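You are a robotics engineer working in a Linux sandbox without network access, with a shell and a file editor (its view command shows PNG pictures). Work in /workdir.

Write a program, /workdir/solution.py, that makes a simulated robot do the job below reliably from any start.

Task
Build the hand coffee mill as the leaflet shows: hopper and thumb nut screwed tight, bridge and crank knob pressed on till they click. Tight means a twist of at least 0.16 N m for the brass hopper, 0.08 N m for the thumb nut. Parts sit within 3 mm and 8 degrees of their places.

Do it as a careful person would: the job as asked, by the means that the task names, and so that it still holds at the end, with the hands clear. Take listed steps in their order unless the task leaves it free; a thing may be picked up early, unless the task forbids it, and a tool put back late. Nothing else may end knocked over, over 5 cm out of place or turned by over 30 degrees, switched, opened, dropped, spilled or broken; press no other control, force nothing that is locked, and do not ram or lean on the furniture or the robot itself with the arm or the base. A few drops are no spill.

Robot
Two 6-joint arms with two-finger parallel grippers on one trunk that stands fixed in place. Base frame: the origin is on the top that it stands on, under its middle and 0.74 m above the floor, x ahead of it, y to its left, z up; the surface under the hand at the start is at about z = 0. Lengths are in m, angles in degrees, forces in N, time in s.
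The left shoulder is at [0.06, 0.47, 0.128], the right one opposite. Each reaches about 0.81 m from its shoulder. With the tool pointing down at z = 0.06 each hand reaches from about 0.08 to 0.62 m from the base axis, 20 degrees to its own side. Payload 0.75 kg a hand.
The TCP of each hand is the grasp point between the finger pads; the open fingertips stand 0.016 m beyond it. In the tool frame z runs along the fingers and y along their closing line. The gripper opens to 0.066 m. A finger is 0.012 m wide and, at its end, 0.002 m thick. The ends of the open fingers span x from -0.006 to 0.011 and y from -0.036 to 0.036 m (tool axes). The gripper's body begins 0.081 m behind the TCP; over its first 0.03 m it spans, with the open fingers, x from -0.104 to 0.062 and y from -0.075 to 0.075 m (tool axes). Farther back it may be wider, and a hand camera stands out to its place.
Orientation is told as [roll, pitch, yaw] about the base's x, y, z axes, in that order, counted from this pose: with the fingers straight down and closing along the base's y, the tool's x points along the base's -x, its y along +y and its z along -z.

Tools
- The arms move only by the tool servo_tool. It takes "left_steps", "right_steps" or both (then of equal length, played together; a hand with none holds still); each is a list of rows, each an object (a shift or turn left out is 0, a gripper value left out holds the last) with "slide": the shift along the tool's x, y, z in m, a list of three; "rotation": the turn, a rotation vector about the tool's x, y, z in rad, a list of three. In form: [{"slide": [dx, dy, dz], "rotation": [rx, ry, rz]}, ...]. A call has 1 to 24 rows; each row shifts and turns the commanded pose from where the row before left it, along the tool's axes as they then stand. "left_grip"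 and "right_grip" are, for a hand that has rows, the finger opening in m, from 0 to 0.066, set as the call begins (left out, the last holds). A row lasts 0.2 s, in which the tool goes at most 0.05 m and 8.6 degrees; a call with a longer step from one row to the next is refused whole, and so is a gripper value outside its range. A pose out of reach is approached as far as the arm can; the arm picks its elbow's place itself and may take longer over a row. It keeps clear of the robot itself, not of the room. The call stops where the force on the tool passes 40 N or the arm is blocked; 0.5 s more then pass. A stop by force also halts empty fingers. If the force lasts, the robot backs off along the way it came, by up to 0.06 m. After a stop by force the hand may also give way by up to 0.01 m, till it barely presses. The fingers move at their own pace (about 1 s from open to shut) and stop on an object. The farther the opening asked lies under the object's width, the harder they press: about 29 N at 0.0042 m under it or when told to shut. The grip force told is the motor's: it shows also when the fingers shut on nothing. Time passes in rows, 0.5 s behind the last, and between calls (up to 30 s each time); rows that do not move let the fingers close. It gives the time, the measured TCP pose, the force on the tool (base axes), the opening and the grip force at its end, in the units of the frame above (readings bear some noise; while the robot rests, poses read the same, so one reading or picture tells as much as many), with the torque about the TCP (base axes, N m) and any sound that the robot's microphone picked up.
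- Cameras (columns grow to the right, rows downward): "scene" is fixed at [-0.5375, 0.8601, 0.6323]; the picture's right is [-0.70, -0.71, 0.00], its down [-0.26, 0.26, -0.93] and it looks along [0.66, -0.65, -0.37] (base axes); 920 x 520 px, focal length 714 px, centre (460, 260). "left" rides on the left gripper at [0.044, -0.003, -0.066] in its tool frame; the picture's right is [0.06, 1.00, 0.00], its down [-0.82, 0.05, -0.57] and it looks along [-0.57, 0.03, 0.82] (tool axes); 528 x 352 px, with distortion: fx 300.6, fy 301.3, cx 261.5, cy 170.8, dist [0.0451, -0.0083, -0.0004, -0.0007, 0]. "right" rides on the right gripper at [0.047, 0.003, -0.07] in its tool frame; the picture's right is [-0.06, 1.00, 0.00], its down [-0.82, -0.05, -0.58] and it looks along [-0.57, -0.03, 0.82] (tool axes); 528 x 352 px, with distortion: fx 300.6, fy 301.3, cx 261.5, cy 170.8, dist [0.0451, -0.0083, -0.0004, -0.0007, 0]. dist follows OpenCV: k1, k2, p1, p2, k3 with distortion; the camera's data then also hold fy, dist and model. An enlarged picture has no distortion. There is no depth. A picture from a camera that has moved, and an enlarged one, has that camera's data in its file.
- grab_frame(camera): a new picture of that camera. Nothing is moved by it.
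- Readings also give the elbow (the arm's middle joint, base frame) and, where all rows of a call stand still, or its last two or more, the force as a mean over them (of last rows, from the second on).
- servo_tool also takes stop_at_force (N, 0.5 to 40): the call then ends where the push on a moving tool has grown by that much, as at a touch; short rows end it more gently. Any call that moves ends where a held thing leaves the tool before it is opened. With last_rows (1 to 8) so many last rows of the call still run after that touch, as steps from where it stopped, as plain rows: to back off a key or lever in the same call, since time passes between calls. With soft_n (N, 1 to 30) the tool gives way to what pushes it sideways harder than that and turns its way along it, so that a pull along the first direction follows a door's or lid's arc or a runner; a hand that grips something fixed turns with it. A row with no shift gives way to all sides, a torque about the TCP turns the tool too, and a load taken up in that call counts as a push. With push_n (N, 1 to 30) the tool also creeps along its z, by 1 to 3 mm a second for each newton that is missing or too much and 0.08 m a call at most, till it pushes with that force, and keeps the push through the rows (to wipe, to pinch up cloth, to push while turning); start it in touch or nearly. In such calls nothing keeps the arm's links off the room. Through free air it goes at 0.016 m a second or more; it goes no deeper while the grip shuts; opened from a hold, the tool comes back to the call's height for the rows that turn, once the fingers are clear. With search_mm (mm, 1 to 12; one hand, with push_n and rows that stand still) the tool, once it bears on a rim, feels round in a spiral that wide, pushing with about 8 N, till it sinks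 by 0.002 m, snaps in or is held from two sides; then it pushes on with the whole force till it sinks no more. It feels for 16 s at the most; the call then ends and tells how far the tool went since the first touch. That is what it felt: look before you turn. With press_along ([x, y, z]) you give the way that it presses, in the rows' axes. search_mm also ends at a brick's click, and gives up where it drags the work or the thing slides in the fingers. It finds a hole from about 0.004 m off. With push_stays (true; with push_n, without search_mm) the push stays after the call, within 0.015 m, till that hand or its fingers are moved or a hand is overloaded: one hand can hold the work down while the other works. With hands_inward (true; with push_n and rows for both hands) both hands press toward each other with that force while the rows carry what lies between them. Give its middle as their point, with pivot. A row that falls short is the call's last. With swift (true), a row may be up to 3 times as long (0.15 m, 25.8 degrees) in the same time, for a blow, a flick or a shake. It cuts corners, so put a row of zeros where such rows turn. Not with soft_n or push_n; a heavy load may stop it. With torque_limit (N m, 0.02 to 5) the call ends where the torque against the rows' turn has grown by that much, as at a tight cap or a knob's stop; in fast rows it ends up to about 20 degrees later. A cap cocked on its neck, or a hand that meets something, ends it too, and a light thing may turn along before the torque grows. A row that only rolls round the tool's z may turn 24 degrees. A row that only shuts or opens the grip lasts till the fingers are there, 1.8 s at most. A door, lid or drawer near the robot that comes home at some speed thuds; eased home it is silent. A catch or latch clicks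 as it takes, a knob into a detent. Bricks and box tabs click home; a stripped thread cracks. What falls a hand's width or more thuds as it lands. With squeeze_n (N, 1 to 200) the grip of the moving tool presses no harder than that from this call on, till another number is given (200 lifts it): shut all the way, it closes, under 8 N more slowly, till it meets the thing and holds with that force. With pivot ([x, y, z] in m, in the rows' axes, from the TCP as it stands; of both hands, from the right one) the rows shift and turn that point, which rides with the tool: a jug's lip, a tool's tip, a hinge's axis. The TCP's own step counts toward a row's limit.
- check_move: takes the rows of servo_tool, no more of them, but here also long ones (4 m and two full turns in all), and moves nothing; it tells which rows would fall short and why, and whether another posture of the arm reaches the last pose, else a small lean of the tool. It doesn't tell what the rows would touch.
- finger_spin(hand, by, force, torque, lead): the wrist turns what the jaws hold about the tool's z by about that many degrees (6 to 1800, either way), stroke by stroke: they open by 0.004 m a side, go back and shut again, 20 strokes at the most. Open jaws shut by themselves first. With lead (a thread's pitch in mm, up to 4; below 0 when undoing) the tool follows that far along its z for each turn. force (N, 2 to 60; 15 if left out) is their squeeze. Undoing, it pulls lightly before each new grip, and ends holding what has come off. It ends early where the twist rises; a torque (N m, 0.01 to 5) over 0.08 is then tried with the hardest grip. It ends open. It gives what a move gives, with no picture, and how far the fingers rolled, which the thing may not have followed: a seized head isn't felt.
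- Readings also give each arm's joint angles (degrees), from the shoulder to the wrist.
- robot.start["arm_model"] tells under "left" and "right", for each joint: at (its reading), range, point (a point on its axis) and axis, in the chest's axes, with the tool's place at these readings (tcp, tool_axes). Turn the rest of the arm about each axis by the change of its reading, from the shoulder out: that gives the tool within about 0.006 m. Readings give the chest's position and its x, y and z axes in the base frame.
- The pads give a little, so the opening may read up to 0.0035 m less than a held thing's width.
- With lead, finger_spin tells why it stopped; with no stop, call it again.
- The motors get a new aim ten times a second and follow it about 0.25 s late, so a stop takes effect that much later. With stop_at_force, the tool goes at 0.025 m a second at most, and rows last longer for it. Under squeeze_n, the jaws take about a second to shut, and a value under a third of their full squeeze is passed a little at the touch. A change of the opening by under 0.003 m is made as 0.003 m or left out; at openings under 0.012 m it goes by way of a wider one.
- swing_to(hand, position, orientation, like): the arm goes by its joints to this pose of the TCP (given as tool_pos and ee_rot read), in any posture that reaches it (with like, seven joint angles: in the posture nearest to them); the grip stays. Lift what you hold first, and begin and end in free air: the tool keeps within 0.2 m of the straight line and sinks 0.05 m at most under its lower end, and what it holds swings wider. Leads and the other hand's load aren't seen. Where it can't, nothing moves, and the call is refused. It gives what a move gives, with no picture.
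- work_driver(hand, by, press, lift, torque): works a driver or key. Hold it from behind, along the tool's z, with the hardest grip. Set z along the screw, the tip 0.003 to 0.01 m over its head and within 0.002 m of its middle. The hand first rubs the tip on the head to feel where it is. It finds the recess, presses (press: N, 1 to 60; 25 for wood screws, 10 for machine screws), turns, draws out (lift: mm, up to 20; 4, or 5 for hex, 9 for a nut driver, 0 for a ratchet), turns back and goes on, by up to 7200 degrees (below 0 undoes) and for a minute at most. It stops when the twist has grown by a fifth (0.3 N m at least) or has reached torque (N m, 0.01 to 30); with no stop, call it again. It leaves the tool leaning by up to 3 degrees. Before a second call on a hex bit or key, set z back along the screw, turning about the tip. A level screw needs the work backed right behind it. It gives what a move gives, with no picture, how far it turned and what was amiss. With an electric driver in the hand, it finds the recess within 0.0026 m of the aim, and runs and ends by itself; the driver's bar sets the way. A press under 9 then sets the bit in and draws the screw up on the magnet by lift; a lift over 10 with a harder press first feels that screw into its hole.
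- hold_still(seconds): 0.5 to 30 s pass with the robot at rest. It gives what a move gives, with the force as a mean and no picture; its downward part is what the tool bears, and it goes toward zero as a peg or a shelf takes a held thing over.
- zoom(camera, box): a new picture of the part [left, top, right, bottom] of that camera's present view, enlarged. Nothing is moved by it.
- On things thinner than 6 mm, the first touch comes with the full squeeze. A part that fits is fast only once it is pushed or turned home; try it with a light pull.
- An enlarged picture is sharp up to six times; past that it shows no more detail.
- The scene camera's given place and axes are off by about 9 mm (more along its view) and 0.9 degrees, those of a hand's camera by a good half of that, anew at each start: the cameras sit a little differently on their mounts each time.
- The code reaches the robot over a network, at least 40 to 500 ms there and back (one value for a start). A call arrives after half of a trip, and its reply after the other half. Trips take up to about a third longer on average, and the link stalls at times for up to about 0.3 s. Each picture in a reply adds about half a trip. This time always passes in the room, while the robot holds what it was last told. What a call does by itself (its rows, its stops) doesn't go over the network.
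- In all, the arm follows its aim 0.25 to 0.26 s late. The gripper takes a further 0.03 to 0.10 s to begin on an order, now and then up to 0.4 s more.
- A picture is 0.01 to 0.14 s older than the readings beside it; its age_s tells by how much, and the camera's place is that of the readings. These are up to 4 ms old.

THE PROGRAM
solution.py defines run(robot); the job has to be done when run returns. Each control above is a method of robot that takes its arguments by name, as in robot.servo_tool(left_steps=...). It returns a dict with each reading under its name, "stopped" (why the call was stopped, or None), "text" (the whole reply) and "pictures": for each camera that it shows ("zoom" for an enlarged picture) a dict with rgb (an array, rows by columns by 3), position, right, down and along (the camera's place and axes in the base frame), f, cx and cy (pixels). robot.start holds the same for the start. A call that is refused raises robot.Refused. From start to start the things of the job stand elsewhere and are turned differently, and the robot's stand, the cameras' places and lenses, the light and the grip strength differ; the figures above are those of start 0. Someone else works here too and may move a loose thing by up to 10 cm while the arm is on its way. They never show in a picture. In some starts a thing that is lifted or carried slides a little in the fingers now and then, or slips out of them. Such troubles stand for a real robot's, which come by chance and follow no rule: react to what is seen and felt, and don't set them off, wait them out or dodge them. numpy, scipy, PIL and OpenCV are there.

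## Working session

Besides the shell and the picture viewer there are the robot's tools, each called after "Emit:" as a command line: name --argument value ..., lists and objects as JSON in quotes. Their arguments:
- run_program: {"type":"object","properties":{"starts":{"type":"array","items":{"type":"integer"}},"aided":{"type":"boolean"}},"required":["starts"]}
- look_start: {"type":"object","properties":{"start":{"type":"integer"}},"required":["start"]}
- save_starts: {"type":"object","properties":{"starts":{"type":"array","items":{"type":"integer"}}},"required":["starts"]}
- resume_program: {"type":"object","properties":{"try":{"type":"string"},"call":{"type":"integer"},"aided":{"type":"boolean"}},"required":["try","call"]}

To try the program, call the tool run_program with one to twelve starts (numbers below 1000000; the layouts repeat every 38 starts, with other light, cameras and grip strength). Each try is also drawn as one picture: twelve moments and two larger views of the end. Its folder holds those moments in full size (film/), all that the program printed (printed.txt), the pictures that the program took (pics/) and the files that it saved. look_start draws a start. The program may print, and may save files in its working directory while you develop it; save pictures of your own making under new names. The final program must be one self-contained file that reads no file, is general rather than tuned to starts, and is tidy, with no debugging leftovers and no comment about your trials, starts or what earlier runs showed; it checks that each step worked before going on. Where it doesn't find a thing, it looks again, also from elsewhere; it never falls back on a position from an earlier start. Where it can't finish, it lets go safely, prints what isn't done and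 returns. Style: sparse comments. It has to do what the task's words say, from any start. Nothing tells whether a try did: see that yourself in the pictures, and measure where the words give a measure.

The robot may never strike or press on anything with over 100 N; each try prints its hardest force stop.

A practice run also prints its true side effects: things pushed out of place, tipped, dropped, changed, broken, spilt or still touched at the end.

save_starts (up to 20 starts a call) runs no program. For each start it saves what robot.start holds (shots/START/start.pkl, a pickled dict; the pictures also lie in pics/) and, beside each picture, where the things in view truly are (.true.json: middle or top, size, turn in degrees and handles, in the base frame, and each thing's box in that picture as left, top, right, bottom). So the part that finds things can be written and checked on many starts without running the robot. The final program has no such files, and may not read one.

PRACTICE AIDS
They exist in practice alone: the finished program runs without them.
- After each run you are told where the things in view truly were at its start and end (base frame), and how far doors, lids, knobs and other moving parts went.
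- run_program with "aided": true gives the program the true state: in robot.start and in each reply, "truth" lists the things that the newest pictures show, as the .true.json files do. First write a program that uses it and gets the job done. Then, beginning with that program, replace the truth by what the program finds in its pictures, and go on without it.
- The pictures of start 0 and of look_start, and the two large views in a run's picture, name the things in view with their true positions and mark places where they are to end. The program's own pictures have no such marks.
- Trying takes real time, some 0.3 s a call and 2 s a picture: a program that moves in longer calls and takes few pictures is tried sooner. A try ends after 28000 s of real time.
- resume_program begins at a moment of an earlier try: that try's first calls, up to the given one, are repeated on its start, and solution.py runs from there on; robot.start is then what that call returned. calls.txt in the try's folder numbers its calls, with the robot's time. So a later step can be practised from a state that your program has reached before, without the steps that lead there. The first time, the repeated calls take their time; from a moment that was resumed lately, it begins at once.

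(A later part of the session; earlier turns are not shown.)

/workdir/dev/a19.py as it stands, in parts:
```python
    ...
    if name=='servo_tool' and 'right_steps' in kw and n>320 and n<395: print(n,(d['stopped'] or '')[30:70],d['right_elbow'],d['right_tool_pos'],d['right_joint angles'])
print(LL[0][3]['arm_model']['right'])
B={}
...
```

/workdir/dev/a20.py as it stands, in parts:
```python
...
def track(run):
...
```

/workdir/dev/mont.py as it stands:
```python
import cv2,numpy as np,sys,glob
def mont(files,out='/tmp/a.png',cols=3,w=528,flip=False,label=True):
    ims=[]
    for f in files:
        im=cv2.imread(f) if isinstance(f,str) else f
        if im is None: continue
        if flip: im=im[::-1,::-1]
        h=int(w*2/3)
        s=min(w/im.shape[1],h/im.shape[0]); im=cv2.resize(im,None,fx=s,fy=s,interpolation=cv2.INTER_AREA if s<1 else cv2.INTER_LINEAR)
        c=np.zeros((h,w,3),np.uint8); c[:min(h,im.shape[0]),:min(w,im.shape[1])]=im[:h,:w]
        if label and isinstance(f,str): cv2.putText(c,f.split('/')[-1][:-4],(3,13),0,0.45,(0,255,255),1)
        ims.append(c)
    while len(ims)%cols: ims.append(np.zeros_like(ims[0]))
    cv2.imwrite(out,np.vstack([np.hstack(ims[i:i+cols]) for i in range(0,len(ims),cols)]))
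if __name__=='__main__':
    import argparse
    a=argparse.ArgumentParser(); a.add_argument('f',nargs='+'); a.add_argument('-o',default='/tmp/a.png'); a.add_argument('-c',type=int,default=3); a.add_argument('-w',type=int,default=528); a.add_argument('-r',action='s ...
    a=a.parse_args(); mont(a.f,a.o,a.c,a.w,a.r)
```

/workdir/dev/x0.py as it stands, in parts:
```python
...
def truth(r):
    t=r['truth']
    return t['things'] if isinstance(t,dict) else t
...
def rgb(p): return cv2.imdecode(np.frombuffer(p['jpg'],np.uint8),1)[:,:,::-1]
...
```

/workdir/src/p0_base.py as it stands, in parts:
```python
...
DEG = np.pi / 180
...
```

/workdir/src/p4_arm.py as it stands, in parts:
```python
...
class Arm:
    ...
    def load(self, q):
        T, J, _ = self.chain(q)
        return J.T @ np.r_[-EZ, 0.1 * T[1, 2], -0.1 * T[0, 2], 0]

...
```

```bash
cd /workdir; cat dev/shapes0.py dev/a16.py dev/a18.py dev/a20.py tab.py
```

```text
from vz import *
def ring(s,prof,n=40,skip=(),walls=True):
    s.lathe(prof)
    for k,(r,z) in enumerate(prof):
        if r>0 and k not in skip: s.circle(r,z,n)
    return s
def bearing(d):
    s=ring(Shape(),[(d['r'],0),(d['r'],d['h']),(d['ri']+d['c'],d['h']),(d['ri'],d['h']-d['c']),(d['ri'],0)],skip=(4,))
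    return s.circle(d['ra'],d['h'],40).circle(d['rb'],d['h'],40).wall(d['r'],0,d['r'],d['h'])
def cone(d):
    s=ring(Shape(),[(d['r'],0),(d['r'],d['h1']),(d['r1'],d['h1']),(d['r2'],d['h']),(d['ri'],d['h']),(d['ri'],0)],skip=(2,5))
    return s.wall(d['r'],0,d['r'],d['h1']).wall(d['r1'],d['h1'],d['r2'],d['h'])
def burr(d):
    s=ring(Shape(),[(d['r'],0),(d['r'],d['h']),(d['ri'],d['h']),(d['rb'],0)])
    return s.wall(d['r'],0,d['r'],d['h'])
def hopper(d):
    s=ring(Shape(),[(d['r'],0),(d['r'],d['h']),(d['ri'],d['h']),(d['ri'],d['z1']),(d['rf'],d['z2']),(d['rb'],d['z2']-1),(d['rb'],0)],skip=(5,6))
    return s.wall(d['r'],0,d['r'],d['h'],16)
def lid(d):
    s=ring(Shape(),[(d['r'],0),(d['r'],d['h1']),(d['r1'],d['h']),(d['ri'],d['h']),(d['ri'],d['z']),(26,d['z']),(26,0)],skip=(5,6))
    return s.wall(d['r'],0,d['r'],d['h1'])
def spacer(d):
    s=ring(Shape(),[(d['r'],0),(d['r'],d['h']),(d['ri']+d['c'],d['h']),(d['ri'],d['h']-d['c']),(d['ri'],0.5)])
    return s.wall(d['r'],0,d['r'],d['h'])
def nut(d):
    s=ring(Shape(),[(0,0),(d['r'],0),(d['r'],d['h1']),(0,d['h1']+1)])
    return s.wall(d['r'],0,d['r'],d['h1'],16)
def knob(d):
    s=ring(Shape(),[(0,0),(d['r0'],0),(d['r'],d['h0']),(d['r'],d['h1']),(d['r2'],d['h2']),(0,32)],skip=(3,))
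    return s.wall(d['r'],d['h0'],d['r'],d['h1'],16).wall(d['r'],d['h1'],d['r2'],d['h2'],5)
def bridge(d):
    s=ring(Shape(),[(d['rs'],0),(d['rs'],d['z1']),(d['r'],d['z1']),(d['r'],d['h']),(d['ri'],d['h']),(d['ri'],0)],skip=(1,))
    ring(s,[(d['rh'],d['zh0']),(d['rh'],d['hh']),(d['rq']+d['c'],d['hh']),(d['rq'],d['hh']-d['c']),(d['rq'],d['zq']),(d['ro'],d['zq']),(d['ro'],d['zh0'])],skip=(6,))
    return s.wall(d['r'],d['z1'],d['r'],d['h']).wall(d['rs'],0,d['rs'],d['z1'])
def hexagon(a,z,ph=0): return [(a/np.cos(np.pi/6)*np.cos(ph+k*np.pi/3),a/np.cos(np.pi/6)*np.sin(ph+k*np.pi/3),z) for k in range(6)]
def crank(d):
    s=Shape(); h=d['h']; w=d['w']; e=d['e']; L=d['L']
    s.lathe([(4,0),(d['r'],0),(d['r'],h),(4,h)]).circle(d['r'],h,36,arc=(30,330)).circle(d['r'],0,36,arc=(30,330)).wall(d['r'],0,d['r'],h,4)
    s.loop(hexagon(d['a'],h,d['ph']*DEG),3)
    s.block((9,e),(-w,w),(0,d['ha']))
    for y in(-w,w):
        for z in (0,d['ha']): s.line((11,y,z),(e,y,z),16)
    for z in (0,d['ha']): s.line((e,-w,z),(e,w,z),5)
    s.lathe([(0,h),(d['rp'],h),(d['rp'],d['hp']-1),(d['rt'],d['hp']),(0,d['hp'])],(L,0)).circle(d['rt'],d['hp'],12,(L,0)).circle(d['rp'],d['ha'],12,(L,0)).wall(d['rp'],h,d['rp'],d['hp']-1,10,(L,0))
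    return s
def drawer(d):
    s=Shape(); w,l,h,t=d['w'],d['l'],d['h'],d['t']
    s.block((-w,-w+t),(-l,l),(0,h)).block((w-t,w),(-l,l),(0,h)).block((-w,w),(-l,-l+t),(0,h)).block((-w,w),(l-t,l),(0,h)).block((-w,w),(-l,l),(0,d['f']))
    R=lambda w,l,z:[(-w,-l,z),(w,-l,z),(w,l,z),(-w,l,z)]
    s.loop(R(w,l,h),14).loop(R(w,l,0),14).loop(R(w-t,l-t,h),14).loop(R(w-t,l-t,d['f']),10)
    for x,y,_ in R(w,l,0): s.line((x,y,0),(x,y,h),8)
    return s
def spindle(d):
    s=Shape(); H=129
    prof=[(0,0),(4,0),(4,d['z0']),(7,d['z0']),(d['rc'],d['z1']),(d['r'],d['z1']),(d['r'],d['z2']),(3.3,d['z2']+.01),(3.3,d['z3']),(d['rt'],d['z3']+.01),(d['rt'],H-d['c']),(d['r0'],H),(0,H)]
    s.lathe(prof).wall(d['r'],d['z1'],d['r'],d['z2']-20,16).wall(d['r'],d['z2']-20,d['r'],d['z2'],16).wall(d['rt'],d['z3'],d['rt'],H-d['c'],10).wall(d['rt'],H-d['c'],d['r0'],H,3).circle(d['r0'],H,12).circle(d['r'],d['z2'],16).circle(d['rc'],d['z1'],20).circle(d['r'],d['z1'],20)
    s.lathe([(0,-1),(d['rh'],-1),(d['rh'],d['z0']),(0,d['z0'])]).circle(d['rh'],-1,20).circle(d['rh'],d['z0'],20).wall(d['rh'],-1,d['rh'],d['z0'])
    s.loop(hexagon(d['a'],d['z3'],d['ph']*DEG),3)
    for x,y,_ in hexagon(d['a'],0,d['ph']*DEG): s.line((x,y,d['z2']+.5),(x,y,d['z3']),6)
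    return s
M={'ball bearing':(bearing,dict(r=11,h=7,ri=4.2,c=0.7,ra=9.4,rb=5.9)),
'cone burr':(cone,dict(r=14,h1=8,r1=12.5,r2=7.8,h=20,ri=4.2)),
'ring burr':(burr,dict(r=23,h=26,ri=20.5,rb=16)),
'brass hopper':(hopper,dict(r=30,h=62,ri=27,z1=32,rf=19,z2=20,rb=26)),
'hopper lid':(lid,dict(r=30,h1=9,r1=28,h=11,ri=4.3,z=5)),
'spacer':(spacer,dict(r=9,h=7.5,ri=4.3,c=0.8)),
'thumb nut':(nut,dict(r=12,h1=14)),
'crank knob':(knob,dict(r0=12.5,h0=2,r=14,h1=25,r2=11.7,h2=30)),
'bearing bridge':(bridge,dict(rs=26.5,z1=6,r=30,h=14,ri=22,rh=14,zh0=3,hh=14,rq=11.3,c=0.7,zq=10.5,ro=4.5)),
'crank':(crank,dict(r=10.5,h=7,ha=7,w=5,e=85,L=79,a=3.7,ph=0,rp=3.5,rt=2.6,hp=26)),
'grounds drawer':(drawer,dict(w=28,l=46,h=40,t=3.5,f=3)),
'spindle':(spindle,dict(z0=24,z1=26,rc=7,r=4,z2=111,z3=119,rt=3,c=1.5,r0=1.8,rh=10,a=3.5,ph=0))}
from shapes0 import *
def case(d):
    s=Shape(); P=d['P']; B=d['B']; S=d['S']; z0,z1,z2,z3=d['z0'],d['z1'],d['z2'],76
    s.block((-P,P),(-P,P),(z0,z1)).loop(square(P,z1+.1),10).loop(square(P,z0),10,0.6)
    s.block((-S,S),(-S,S),(z2,z3)).loop(square(S,z3),16).loop(square(S,z2),10,0.6)
    for x,y,_ in square(1,0): s.line((S*x,S*y,z2),(S*x,S*y,z3),4).line((B*x,B*y,z1),(B*x,B*y,z2),6)
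    s.loop(square(B,z1+.1),10).block((-B,B),(-B,B),(z1,z2))
    rim=[(d['rf'],z3),(d['rf'],d['zf']),(d['ro'],d['zf']),(d['ro'],d['zt']),(d['ri'],d['zt']),(d['rj'],d['zt']-1),(d['rj'],d['zg']),(d['rs']+.6,d['zg']),(d['rs'],d['zg']-.6),(d['rs'],z3+.05)]
    s.lathe(rim).circle(d['rh'],z3+.05,16).wall(d['ro'],d['zf'],d['ro'],d['zt'],3)
    for k,(r,z) in enumerate(rim):
        if k not in(5,): s.circle(r,z+.05,48 if r>20 else 30)
    return s
LL=load(9); t=[t for t in truth(LL[0][3]) if t['name']=='mill case'][0]; W=tpose(t)
Z=[e for e in LL if e[1]=='zoom']; Z=Z[:6]+[e for e in Z if 216<e[0]<240][:6]
data=[]
for e in Z:
    v=mkview(e[3]['pictures']['zoom']); E=inv(v.told)@W
    fs=[refine([v],CASE,T1,stiffness(0.02,0.1),spreads=(12,10,8,6,5,4,3,2,1.5,1.2)) for k in(0.93,1,1.07) for sc,T1 in slide_search(v,CASE,pose(E[:3,3]*k,E[:3,:3]),70)]
    f=max(fs,key=lambda f:f.score); print(f.score); data.append([v,f.T@pose((0,0,-0.002)),[]])
d=dict(P=61.7,B=52,S=56,z0=2.3,z1=14,z2=56,rf=34,zf=80,ro=26.2,zt=90,ri=24,rj=23.4,zg=80,rs=11.3,rh=4.3)
d=fit_dims(case,d,data,spreads=(3,2,2,1.5,1.2,1.2,1.2),sig={'S':0.01})
ims=[draw(v,[(case(d),T)],gain=2.2,s=4) for v,T,_ in data]
def crop(i):
    v,T,_=data[i]; c=(v.pixels(apply(T,(0,0,0.082)))*4).astype(int); return ims[i][max(c[1]-280,0):c[1]+280,max(c[0]-420,0):c[0]+420]
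mont([crop(i) for i in(3,4,5,10)],'/tmp/a.png',2,840,True)
from vz import *
import pickle
L={e[0]:e for e in load(9)}
K=[k for k in pickle.load(open('/workdir/runs/009_start14/keep.pkl','rb')) if k[0]=='fingers']
def fing(d,gap):
    s=Shape()
    for sg in(-1,1):
        P=lambda x,y,z:(x,sg*(gap/MM/2+y),z)
        A=P(d['xa'],d['ya'],d['za']);B=P(d['xb'],d['yb'],d['zb']);B2=P(d['xb'],d['yb2'],d['zb']);C=P(d['xc'],d['yc'],-10);D=P(d['xd'],d['yd'],-10)
        s.line(A,C,16).line(A,B,10).line(B,B2,1).line(B2,D,16)
    return s
d=dict(xa=-0.5,ya=0.2,za=17.5,xb=8.4,yb=0.2,zb=18,yb2=1.8,xc=-8.2,yc=2.2,xd=14.5,yd=11.5); d0=dict(d); free=list(d); nd=len(free)
V=[(mkview(L[k[2]][3]['pictures']['zoom']),k[3],int(k[1]=='right')) for k in K]
T0=[inv(K[0][4]),inv(K[5][4])]; T=list(T0)
for sp in (12,10,8,6,5,4,3,2,1.5,1.2,1,1):
    n=nd+12; H=np.zeros((n,n)); g=np.zeros(n); res=[]
    for i,k in enumerate(free): H[i,i]+=1/4; g[i]+=(d0[k]-d[k])/4
    for h in(0,1):
        o=nd+6*h; P=stiffness(0.8*MM,0.3*DEG); H[o:o+6,o:o+6]+=P; g[o:o+6]+=P@gap_to(T[h],T0[h])
    for v,gap,h in V:
        sh=fing(d,gap); pts,px,nn,w,idx=outline(v,sh,T[h]); miss,cl=nearest_edges(v,px,nn,sp)
        J=np.zeros((len(pts),n)); J[:,nd+6*h:nd+6*h+6]=pixel_rates(v,pts,nn,T[h][:3,3])
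        J[:,:nd]=np.array([((v.pixels(apply(T[h],fing({**d,k:d[k]+.01},gap).points[idx]))-px)*nn).sum(1)/0.01 for k in free]).T
        w=w*cl/(1+(miss/(0.7*sp))**2)**2/(0.3*sp)**2; H+=(J.T*w)@J; g+=J.T@(w*miss); res.append(np.median(abs(miss)))
    st=np.linalg.solve(H,g)
    for k,x in zip(free,st): d[k]+=x
    for h in(0,1): T[h]=nudged(T[h],st[nd+6*h:nd+6*h+6])
print({k:round(x,2) for k,x in d.items()},np.array(res))
for h in(0,1): g=gap_to(inv(T0[h]),inv(T[h])); print(g[:3]/MM,g[3:]/DEG)
mont([draw(v,[(fing(d,gap),T[h])],gain=2) for v,gap,h in V[:3]+V[6:9]],'/tmp/a.png',3,528,True)
from vz import *
def track(run):
    L=load(run)
    class R: pass
    r=R(); st=dict(L[0][3]); st['pictures']={k:{**p,'rgb':rgb(p)} for k,p in st['pictures'].items()}; r.start=st
    arms={s:Arm(r,s) for s in('left','right')}; qa={s:arms[s].q.copy() for s in arms}; out=[]
    for n,name,kw,d in L[1:]:
        if name!='servo_tool': continue
        s='left' if 'left_steps' in kw else 'right'; a=arms[s]; q0=a.q.copy(); seq=[qa[s].copy()]
        for row in kw[s+'_steps']:
            a.aim=a.aim@pose(row['slide'],row.get('rotation',[0,0,0])); qa[s]=a.invert(a.aim,qa[s]); seq.append(qa[s].copy())
        a.read(d)
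        if d['stopped']: a.resync(); qa[s]=a.q.copy(); continue
        out.append((n,s,q0,a.q.copy(),np.array(seq),a.load(a.q)))
    return out
if __name__=='__main__':
  O=[o for o in track(9) if len(o[4])>5 and abs(o[4][-2]-o[4][-4]).max()<1e-6 and abs(o[4][-1]-o[4][-2]).max()>1e-4 and not(325<o[0]<348) and o[0]<366]
  for s in('left','right'):
    for j in range(6):
        X=[];Y=[];
        for n,sd,q0,q,seq,ld in O:
            if sd!=s: continue
            last=seq[-2][j]-seq[-5][j]; rel=seq[-1][j]-seq[-2][j]
            if abs(q[j]-q0[j])<1*DEG or abs(last)<0.1*DEG: continue
            X.append([ld[j],1,-np.sign(last),(q[j]-q0[j])]); Y.append((q[j]-seq[-2][j])/DEG)
        X=np.array(X);Y=np.array(Y)
        if j in(0,5): X[:,0]=0
        c=np.linalg.lstsq(X,Y,rcond=None)[0]; r=Y-X@c; print(s,j,len(Y),c,'sd',r.std().round(2),'load range',X[:,0].min().round(2),X[:,0].max().round(2))
import json,collections,sys
rows=collections.defaultdict(list)
for s in range(38):
    d=json.load(open(f'shots/{s}/pics/000_scene.true.json'))
    seen={}
    for c in ['scene','left','right']:
        for t in json.load(open(f'shots/{s}/pics/000_{c}.true.json'))['things']:
            seen[(t['name'],tuple(t['centre']))]=t
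    for t in seen.values():
        rows[t['name']].append((s,t))
for n,l in rows.items():
    if len(sys.argv)>1 and n not in sys.argv[1:]: continue
    print(n,len(l))
    print('; '.join(f"{s}:{t['centre'][0]*1000:.0f},{t['centre'][1]*1000:.0f},{t['centre'][2]*1000:.0f} y{t['yaw']:.0f} t{t['tilt']}" for s,t in l))
    print(collections.Counter(tuple(t['size']) for s,t in l), set(k for s,t in l for k in t))
```

View /workdir/start0/pics/000_scene.png

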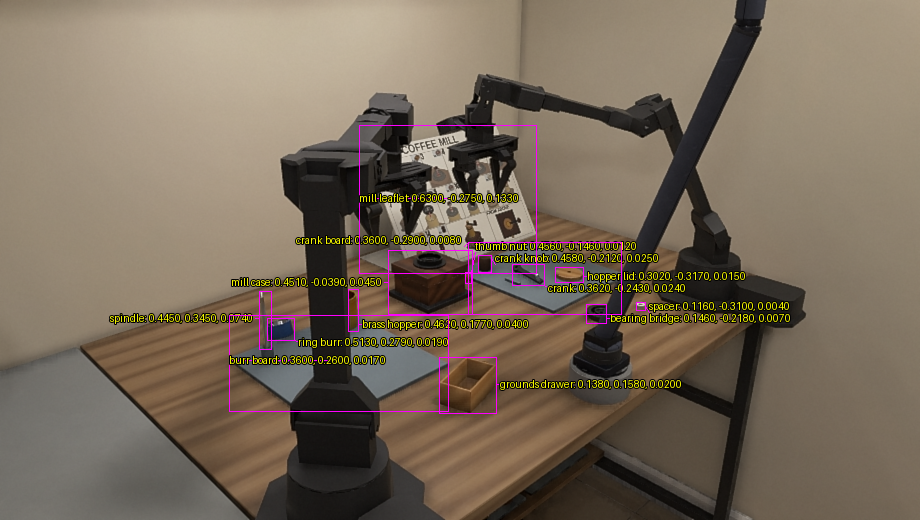

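```bash
cd /workdir/dev; cat > a22.py <<'E'
from a20 import *
L={e[0]:e for e in load(9)}
O=track(9)
for n,s,q0,q,seq,ld in O:
    if s=='left' and 85<n<125: print(n,len(seq),(q-seq[-1])/DEG,q/DEG)
import re,collections
c=collections.Counter()
for n,e in L.items():
    if e[1]=='servo_tool':
        t=e[3]['text']; c[re.sub(r'[-\d.]+','#',t)]+=1
for k,v in c.items(): print(v,repr(k[:1500]))
z=[e for e in L.values() if e[1]=='zoom'][0]; print(rgb(z[3]['pictures']['zoom']).shape, z[3].keys(), z[3]['text'])
print(L[0][3]['arm_model']['left'])
E
python3 a22.py
```

```text
87 2 [-0.15  0.38  0.36 -0.11  0.17 -0.12] [ 71.54 -14.73 106.54  -1.12  86.82  42.54]
89 2 [-0.16  0.49  0.45 -0.05  0.17 -0.13] [ 71.53 -14.61 106.63  -1.06  86.83  42.53]
91 2 [-0.16  0.55  0.38 -0.05  0.19 -0.14] [ 71.53 -14.55 106.56  -1.06  86.84  42.53]
93 2 [-0.17  0.56  0.36 -0.05  0.06 -0.15] [ 71.52 -14.55 106.53  -1.05  86.72  42.51]
95 13 [ 0.01  1.03  0.58  0.05 -0.04  0.27] [ 65.95  -5.04 104.43  -1.24 100.54  -0.32]
96 12 [ 0.04  0.92  0.18 -0.08  0.06  0.03] [ 65.8    2.56 119.48  -1.33  76.88  -0.88]
98 10 [-0.    0.32  1.1  -0.12 -0.37  0.16] [ 65.72  -6.3  104.97  -1.25 100.25  -0.62]
99 11 [-0.1   0.29  0.27 -0.1   0.07 -0.04] [ 65.29 -32.1  124.73  -0.84  76.18  -1.33]
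100 14 [-0.17  0.87  0.24  0.16  0.06 -0.29] [ 65.32 -20.48 147.11  -0.53  42.98  -1.51]
102 10 [-0.46  0.34  0.64  0.11  0.11 -0.14] [ 65.1  -32.72 125.7   -0.9   75.93  -1.  ]
103 21 [-0.28  0.93  0.22  0.48 -0.17 -0.41] [110.68 -26.53 126.1  -31.02  82.79  97.95]
104 14 [-0.24  0.84  0.19  0.06 -0.24 -0.04] [110.56 -10.79 146.39 -39.58  52.7  120.1 ]
106 10 [-0.2   0.21  0.61  0.35 -0.02 -0.36] [110.57 -27.71 126.73 -30.89  83.21  97.9 ]
107 25 [ 0.56  0.44  0.88 -0.32  0.03  0.71] [ 59.77 -17.74 114.31  -2.39  83.29 -62.52]
108 6 [ 0.13  0.67  0.79 -0.23  0.02  0.39] [ 57.8  -17.68 114.15  -1.32  83.06 -68.3 ]
109 13 [-0.12  1.15 -0.13  0.09  0.31  0.04] [ 57.23  -7.94 131.87  -0.75  55.11 -69.2 ]
111 10 [ 0.2   0.62  0.37 -0.01 -0.1   0.23] [ 57.77 -18.44 114.11  -1.15  82.61 -68.85]
112 14 [ 0.64  0.02  0.22 -0.88 -0.41  0.46] [ 18.76 -51.3  141.92  34.55  74.4  -73.07]
113 15 [ -0.58  -8.76  -3.24 -11.08   7.58  14.52] [  17.13  -36.37  164.84   49.24   48.1  -102.31]
115 10 [-0.05 -0.22 -4.66 -1.49  4.56  3.83] [ 17.92 -51.25 142.6   35.68  74.67 -73.4 ]
116 20 [-0.13  1.4  -4.78 -0.14  5.37  0.06] [  9.89  23.4   65.58  -1.01 111.04  -0.79]
117 12 [-0.23 -0.43 -2.35 -0.08  4.45  0.01] [10.28 26.29 81.08 -1.11 91.55 -0.66]
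119 9 [-0.03  1.81 -5.46 -0.2   5.64 -0.06] [ 10.46  23.44  65.05  -1.23 110.94  -0.62]
120 12 [-0.18  0.58 -4.3  -0.25  5.52 -0.1 ] [ 10.06  -3.98 100.91  -1.04  72.39  -0.86]
121 13 [-0.12 -1.96 -2.05 -0.32  5.86  0.31] [ 10.37   3.55 117.5   -0.95  48.17  -0.43]
123 10 [-0.18  0.56 -3.78 -0.47  5.47  0.09] [ 10.02  -4.   101.16  -1.1   72.25  -0.58]
124 19 [-0.19  0.22 -4.    1.34  4.85 -3.43] [ 37.39  -3.92 104.46 -31.45  73.1   83.5 ]
89 "time: #\nleft_tool_pos: [#, #, #]\nleft_ee_rot: [#, #, #]\nleft_ft_force: [#, #, #]\nleft_torque: [#, #, #]\nleft_finger_gap: #\nleft_gripper_force: #\nleft_joint angles: [#, #, #, #, #, #, #]\nleft_elbow: [#, #, #]\nright_tool_pos: [#, #, #]\nright_ee_rot: [#, #, #]\nright_ft_force: [#, #, #]\nright_torque: [#, #, #]\nright_finger_gap: #\nright_gripper_force: #\nright_joint angles: [#, #, #, #, #, #, #]\nright_elbow: [#, #, #]\nright joints allow a turn about the tool's z of: [#, #]\nchest position: [#, #, #]\nchest axes: [[#, #, #], [#, #, #], [#, #, #]]"
169 "time: #\nleft_tool_pos: [#, #, #]\nleft_ee_rot: [#, #, #]\nleft_ft_force: [#, #, #]\nleft_torque: [#, #, #]\nleft_finger_gap: #\nleft_gripper_force: #\nleft_joint angles: [#, #, #, #, #, #, #]\nleft_elbow: [#, #, #]\nright_tool_pos: [#, #, #]\nright_ee_rot: [#, #, #]\nright_ft_force: [#, #, #]\nright_torque: [#, #, #]\nright_finger_gap: #\nright_gripper_force: #\nright_joint angles: [#, #, #, #, #, #, #]\nright_elbow: [#, #, #]\nleft joints allow a turn about the tool's z of: [#, #]\nchest position: [#, #, #]\nchest axes: [[#, #, #], [#, #, #], [#, #, #]]"
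5 "time: #\nleft_tool_pos: [#, #, #]\nleft_ee_rot: [#, #, #]\nleft_ft_force: [#, #, #]\nleft_mean force: [#, #, #]\nleft_torque: [#, #, #]\nleft_finger_gap: #\nleft_gripper_force: #\nleft_joint angles: [#, #, #, #, #, #, #]\nleft_elbow: [#, #, #]\nright_tool_pos: [#, #, #]\nright_ee_rot: [#, #, #]\nright_ft_force: [#, #, #]\nright_mean force: [#, #, #]\nright_torque: [#, #, #]\nright_finger_gap: #\nright_gripper_force: #\nright_joint angles: [#, #, #, #, #, #, #]\nright_elbow: [#, #, #]\nleft joints allow a turn about the tool's z of: [#, #]\nchest position: [#, #, #]\nchest axes: [[#, #, #], [#, #, #], [#, #, #]]"
2 "time: #\nleft_tool_pos: [#, #, #]\nleft_ee_rot: [#, #, #]\nleft_ft_force: [#, #, #]\nleft_torque: [#, #, #]\nleft_finger_gap: #\nleft_gripper_force: #\nleft_joint angles: [#, #, #, #, #, #, #]\nleft_elbow: [#, #, #]\nleft hand out of reach, approached as far as the arm can: row # (row #: the arm would meet the robot's body; short by # m and # degrees)\nright_tool_pos: [#, #, #]\nright_ee_rot: [#, #, #]\nright_ft_force: [#, #, #]\nright_torque: [#, #, #]\nright_finger_gap: #\nright_gripper_force: #\nright_joint angles: [#, #, #, #, #, #, #]\nright_elbow: [#, #, #]\nleft joints allow a turn about the tool's z of: [#, #]\nchest position: [#, #, #]\nchest axes: [[#, #, #], [#, #, #], [#, #, #]]"
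5 "time: #\nleft_tool_pos: [#, #, #]\nleft_ee_rot: [#, #, #]\nleft_ft_force: [#, #, #]\nleft_mean force: [#, #, #]\nleft_torque: [#, #, #]\nleft_finger_gap: #\nleft_gripper_force: #\nleft_joint angles: [#, #, #, #, #, #, #]\nleft_elbow: [#, #, #]\nright_tool_pos: [#, #, #]\nright_ee_rot: [#, #, #]\nright_ft_force: [#, #, #]\nright_mean force: [#, #, #]\nright_torque: [#, #, #]\nright_finger_gap: #\nright_gripper_force: #\nright_joint angles: [#, #, #, #, #, #, #]\nright_elbow: [#, #, #]\nright joints allow a turn about the tool's z of: [#, #]\nchest position: [#, #, #]\nchest axes: [[#, #, #], [#, #, #], [#, #, #]]"
12 "time: #\nleft_tool_pos: [#, #, #]\nleft_ee_rot: [#, #, #]\nleft_ft_force: [#, #, #]\nleft_torque: [#, #, #]\nleft_finger_gap: #\nleft_gripper_force: #\nleft_joint angles: [#, #, #, #, #, #, #]\nleft_elbow: [#, #, #]\nright_tool_pos: [#, #, #]\nright_ee_rot: [#, #, #]\nright_ft_force: [#, #, #]\nright_torque: [#, #, #]\nright_finger_gap: #\nright_gripper_force: #\nright_joint angles: [#, #, #, #, #, #, #]\nright_elbow: [#, #, #]\nright joints allow a turn about the tool's z of: [#, #]\nthe right upper arm leant on something, up to # N\nchest position: [#, #, #]\nchest axes: [[#, #, #], [#, #, #], [#, #, #]]\nhardest press of base, trunk or arm so far: # N\nstops so far: #\nstopped in row # (right hand): the arm was blocked (upper arm on something outside); the commanded pose is now the measured one"
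2 "time: #\nleft_tool_pos: [#, #, #]\nleft_ee_rot: [#, #, #]\nleft_ft_force: [#, #, #]\nleft_torque: [#, #, #]\nleft_finger_gap: #\nleft_gripper_force: #\nleft_joint angles: [#, #, #, #, #, #, #]\nleft_elbow: [#, #, #]\nright_tool_pos: [#, #, #]\nright_ee_rot: [#, #, #]\nright_ft_force: [#, #, #]\nright_torque: [#, #, #]\nright_finger_gap: #\nright_gripper_force: #\nright_joint angles: [#, #, #, #, #, #, #]\nright_elbow: [#, #, #]\nright joints allow a turn about the tool's z of: [#, #]\nthe right upper arm leant on something, up to # N\nchest position: [#, #, #]\nchest axes: [[#, #, #], [#, #, #], [#, #, #]]\nhardest press of base, trunk or arm so far: # N\nstops so far: #"
2 "time: #\nleft_tool_pos: [#, #, #]\nleft_ee_rot: [#, #, #]\nleft_ft_force: [#, #, #]\nleft_torque: [#, #, #]\nleft_finger_gap: #\nleft_gripper_force: #\nleft_joint angles: [#, #, #, #, #, #, #]\nleft_elbow: [#, #, #]\nright_tool_pos: [#, #, #]\nright_ee_rot: [#, #, #]\nright_ft_force: [#, #, #]\nright_torque: [#, #, #]\nright_finger_gap: #\nright_gripper_force: #\nright_joint angles: [#, #, #, #, #, #, #]\nright_elbow: [#, #, #]\nright joints allow a turn about the tool's z of: [#, #]\nchest position: [#, #, #]\nchest axes: [[#, #, #], [#, #, #], [#, #, #]]\nhardest press of base, trunk or arm so far: # N\nstops so far: #"
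1 "time: #\nleft_tool_pos: [#, #, #]\nleft_ee_rot: [#, #, #]\nleft_ft_force: [#, #, #]\nleft_torque: [#, #, #]\nleft_finger_gap: #\nleft_gripper_force: #\nleft_joint angles: [#, #, #, #, #, #, #]\nleft_elbow: [#, #, #]\nright_tool_pos: [#, #, #]\nright_ee_rot: [#, #, #]\nright_ft_force: [#, #, #]\nright_torque: [#, #, #]\nright_finger_gap: #\nright_gripper_force: #\nright_joint angles: [#, #, #, #, #, #, #]\nright_elbow: [#, #, #]\nright joints allow a turn about the tool's z of: [#, #]\nchest position: [#, #, #]\nchest axes: [[#, #, #], [#, #, #], [#, #, #]]\nhardest press of base, trunk or arm so far: # N\nstops so far: #, the hardest at # N\nstopped in row # (right hand): the force on the tool passed its limit at # N (the readings are from after the stop); the commanded pose is now the measured one"
1 "time: #\nleft_tool_pos: [#, #, #]\nleft_ee_rot: [#, #, #]\nleft_ft_force: [#, #, #]\nleft_mean force: [#, #, #]\nleft_torque: [#, #, #]\nleft_finger_gap: #\nleft_gripper_force: #\nleft_joint angles: [#, #, #, #, #, #, #]\nleft_elbow: [#, #, #]\nright_tool_pos: [#, #, #]\nright_ee_rot: [#, #, #]\nright_ft_force: [#, #, #]\nright_mean force: [#, #, #]\nright_torque: [#, #, #]\nright_finger_gap: #\nright_gripper_force: #\nright_joint angles: [#, #, #, #, #, #, #]\nright_elbow: [#, #, #]\nright joints allow a turn about the tool's z of: [#, #]\nchest position: [#, #, #]\nchest axes: [[#, #, #], [#, #, #], [#, #, #]]\nhardest press of base, trunk or arm so far: # N\nstops so far: #, the hardest at # N"
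55 "time: #\nleft_tool_pos: [#, #, #]\nleft_ee_rot: [#, #, #]\nleft_ft_force: [#, #, #]\nleft_torque: [#, #, #]\nleft_finger_gap: #\nleft_gripper_force: #\nleft_joint angles: [#, #, #, #, #, #, #]\nleft_elbow: [#, #, #]\nright_tool_pos: [#, #, #]\nright_ee_rot: [#, #, #]\nright_ft_force: [#, #, #]\nright_torque: [#, #, #]\nright_finger_gap: #\nright_gripper_force: #\nright_joint angles: [#, #, #, #, #, #, #]\nright_elbow: [#, #, #]\nright joints allow a turn about the tool's z of: [#, #]\nchest position: [#, #, #]\nchest axes: [[#, #, #], [#, #, #], [#, #, #]]\nhardest press of base, trunk or arm so far: # N\nstops so far: #, the hardest at # N"
7 "time: #\nleft_tool_pos: [#, #, #]\nleft_ee_rot: [#, #, #]\nleft_ft_force: [#, #, #]\nleft_torque: [#, #, #]\nleft_finger_gap: #\nleft_gripper_force: #\nleft_joint angles: [#, #, #, #, #, #, #]\nleft_elbow: [#, #, #]\nright_tool_pos: [#, #, #]\nright_ee_rot: [#, #, #]\nright_ft_force: [#, #, #]\nright_torque: [#, #, #]\nright_finger_gap: #\nright_gripper_force: #\nright_joint angles: [#, #, #, #, #, #, #]\nright_elbow: [#, #, #]\nright joints allow a turn about the tool's z of: [#, #]\nthe right upper arm leant on something, up to # N\nchest position: [#, #, #]\nchest axes: [[#, #, #], [#, #, #], [#, #, #]]\nhardest press of base, trunk or arm so far: # N\nstops so far: #, the hardest at # N\nstopped in row # (right hand): the arm was blocked (upper arm on something outside); the commanded pose is now the measured one"
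3 "time: #\nleft_tool_pos: [#, #, #]\nleft_ee_rot: [#, #, #]\nleft_ft_force: [#, #, #]\nleft_torque: [#, #, #]\nleft_finger_gap: #\nleft_gripper_force: #\nleft_joint angles: [#, #, #, #, #, #, #]\nleft_elbow: [#, #, #]\nright_tool_pos: [#, #, #]\nright_ee_rot: [#, #, #]\nright_ft_force: [#, #, #]\nright_torque: [#, #, #]\nright_finger_gap: #\nright_gripper_force: #\nright_joint angles: [#, #, #, #, #, #, #]\nright_elbow: [#, #, #]\nright joints allow a turn about the tool's z of: [#, #]\nthe right upper arm leant on something, up to # N\nchest position: [#, #, #]\nchest axes: [[#, #, #], [#, #, #], [#, #, #]]\nhardest press of base, trunk or arm so far: # N\nstops so far: #, the hardest at # N"
(354, 528, 3) dict_keys(['stopped', 'text', '1.85 times; it has an f, cx and cy of its own', 'truth', 'pictures']) 1.85 times; it has an f, cx and cy of its own
{'at': [53.18, 24.34, 0.0, 52.78, 0.07, 104.15, 52.85], 'range': [[-175.0, 175.0], [-104.0, 70.0], [0.0, 0.0], [2.0, 178.0], [-175.0, 175.0], [-105.0, 126.0], [-175.0, 175.0]], 'point': [[0.06, 0.47, -0.048], [0.06, 0.47, 0.0], [0.06, 0.47, 0.0], [0.1666, 0.3276, 0.2488], [0.2835, 0.1715, 0.2934], [0.3419, 0.0935, 0.3157], [0.3404, 0.0953, 0.2109]], 'axis': [[0.0, 0.0, -1.0], [0.8005, 0.5993, 0.0], [0.0, 0.0, 0.0], [0.8005, 0.5993, 0.0], [-0.5843, 0.7804, -0.2228], [0.8007, 0.5991, -0.0013], [0.0144, -0.0172, 0.9997]], 'slides': [False, False, False, False, False, False, False], 'tcp': [0.3391, 0.0969, 0.116], 'tool_axes': [[-0.9999, 0.0051, 0.0137], [0.0054, 0.9998, 0.0171], [-0.0136, 0.0171, -0.9998]]}
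```

```bash
cd /workdir/dev; cat > a23.py <<'E'
from vz import *
import pickle,json
L={e[0]:e for e in load(9)}
K=pickle.load(open('/workdir/runs/009_start14/keep.pkl','rb'))
for t in truth(L[0][3]): print(t['name'],t['centre'],t['size'],t['yaw'],t['tilt'])
ims=[]
for k in K:
    if k[0] in('crank','spindle'):
        im=rgb(L[k[2]][3]['pictures']['zoom'])[::-1,::-1,::-1]
        ims.append((255*(im/255.)**(1/1.8)).astype(np.uint8))
mont(ims,'/tmp/a.png',3,528)
# distance of parts to shoulders
import collections
D=collections.defaultdict(list)
for s in range(38):
    seen={}
    for c in ['scene','left','right']:
        for t in json.load(open(f'/workdir/shots/{s}/pics/000_{c}.true.json'))['things']: seen[(t['name'],tuple(t['centre']))]=t
    for t in seen.values():
        c=np.array(t['centre']); D[t['name']].append(np.hypot(c[0]-0.06,abs(c[1])-0.47))
for n,v in D.items(): v=np.sort(v); print(n,len(v),(v[:3]*1000).round(),(v[-3:]*1000).round())
E
python3 a23.py
```

```text
mill case [0.332, -0.009, 0.045] [0.124, 0.124, 0.09] 43.0 0
grounds drawer [0.245, 0.271, 0.029] [0.056, 0.109, 0.04] -90.0 0
ball bearing [0.173, 0.213, 0.004] [0.022, 0.021, 0.008] 102.0 0
ball bearing [0.225, 0.183, 0.013] [0.022, 0.021, 0.008] -171.0 0
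spindle [0.445, 0.348, 0.074] [0.014, 0.014, 0.129] -90.0 0
cone burr [0.479, 0.391, 0.019] [0.028, 0.027, 0.02] 158.0 0
ring burr [0.496, 0.234, 0.022] [0.046, 0.046, 0.026] 116.0 0
hopper lid [0.27, -0.262, 0.015] [0.06, 0.06, 0.011] 105.0 0
spacer [0.081, -0.3, 0.004] [0.018, 0.017, 0.008] -41.0 0
crank [0.336, -0.197, 0.022] [0.095, 0.021, 0.026] 2.0 0
brass hopper [0.403, 0.252, 0.04] [0.06, 0.06, 0.062] -73.0 0
bearing bridge [0.159, -0.158, 0.007] [0.06, 0.06, 0.014] 100.0 0
thumb nut [0.363, -0.305, 0.017] [0.024, 0.024, 0.015] 18.0 0
crank knob [0.42, -0.382, 0.025] [0.028, 0.028, 0.032] 144.0 0
crank board [0.371, -0.256, 0.008] [0.26, 0.28, 0.016] -87.0 0
burr board [0.359, 0.263, 0.017] [0.26, 0.28, 0.034] -90.0 0
mill case 38 [483. 489. 495.] [584. 587. 604.]
grounds drawer 38 [182. 184. 186.] [360. 360. 391.]
ball bearing 74 [161. 164. 187.] [394. 398. 403.]
spindle 35 [351. 359. 360.] [441. 468. 477.]
cone burr 36 [278. 286. 300.] [514. 519. 540.]
ring burr 37 [248. 268. 282.] [564. 572. 572.]
hopper lid 37 [147. 150. 154.] [308. 317. 327.]
spacer 37 [152. 156. 157.] [334. 337. 367.]
crank 38 [245. 270. 271.] [456. 471. 498.]
brass hopper 38 [345. 347. 356.] [542. 552. 556.]
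bearing bridge 38 [160. 166. 181.] [364. 375. 381.]
thumb nut 38 [275. 282. 288.] [509. 512. 517.]
crank knob 38 [265. 268. 283.] [485. 492. 523.]
burr board 36 [315. 320. 331.] [395. 411. 415.]
crank board 38 [300. 308. 308.] [363. 364. 378.]
mill leaflet 11 [538. 555. 583.] [602. 602. 602.]
```

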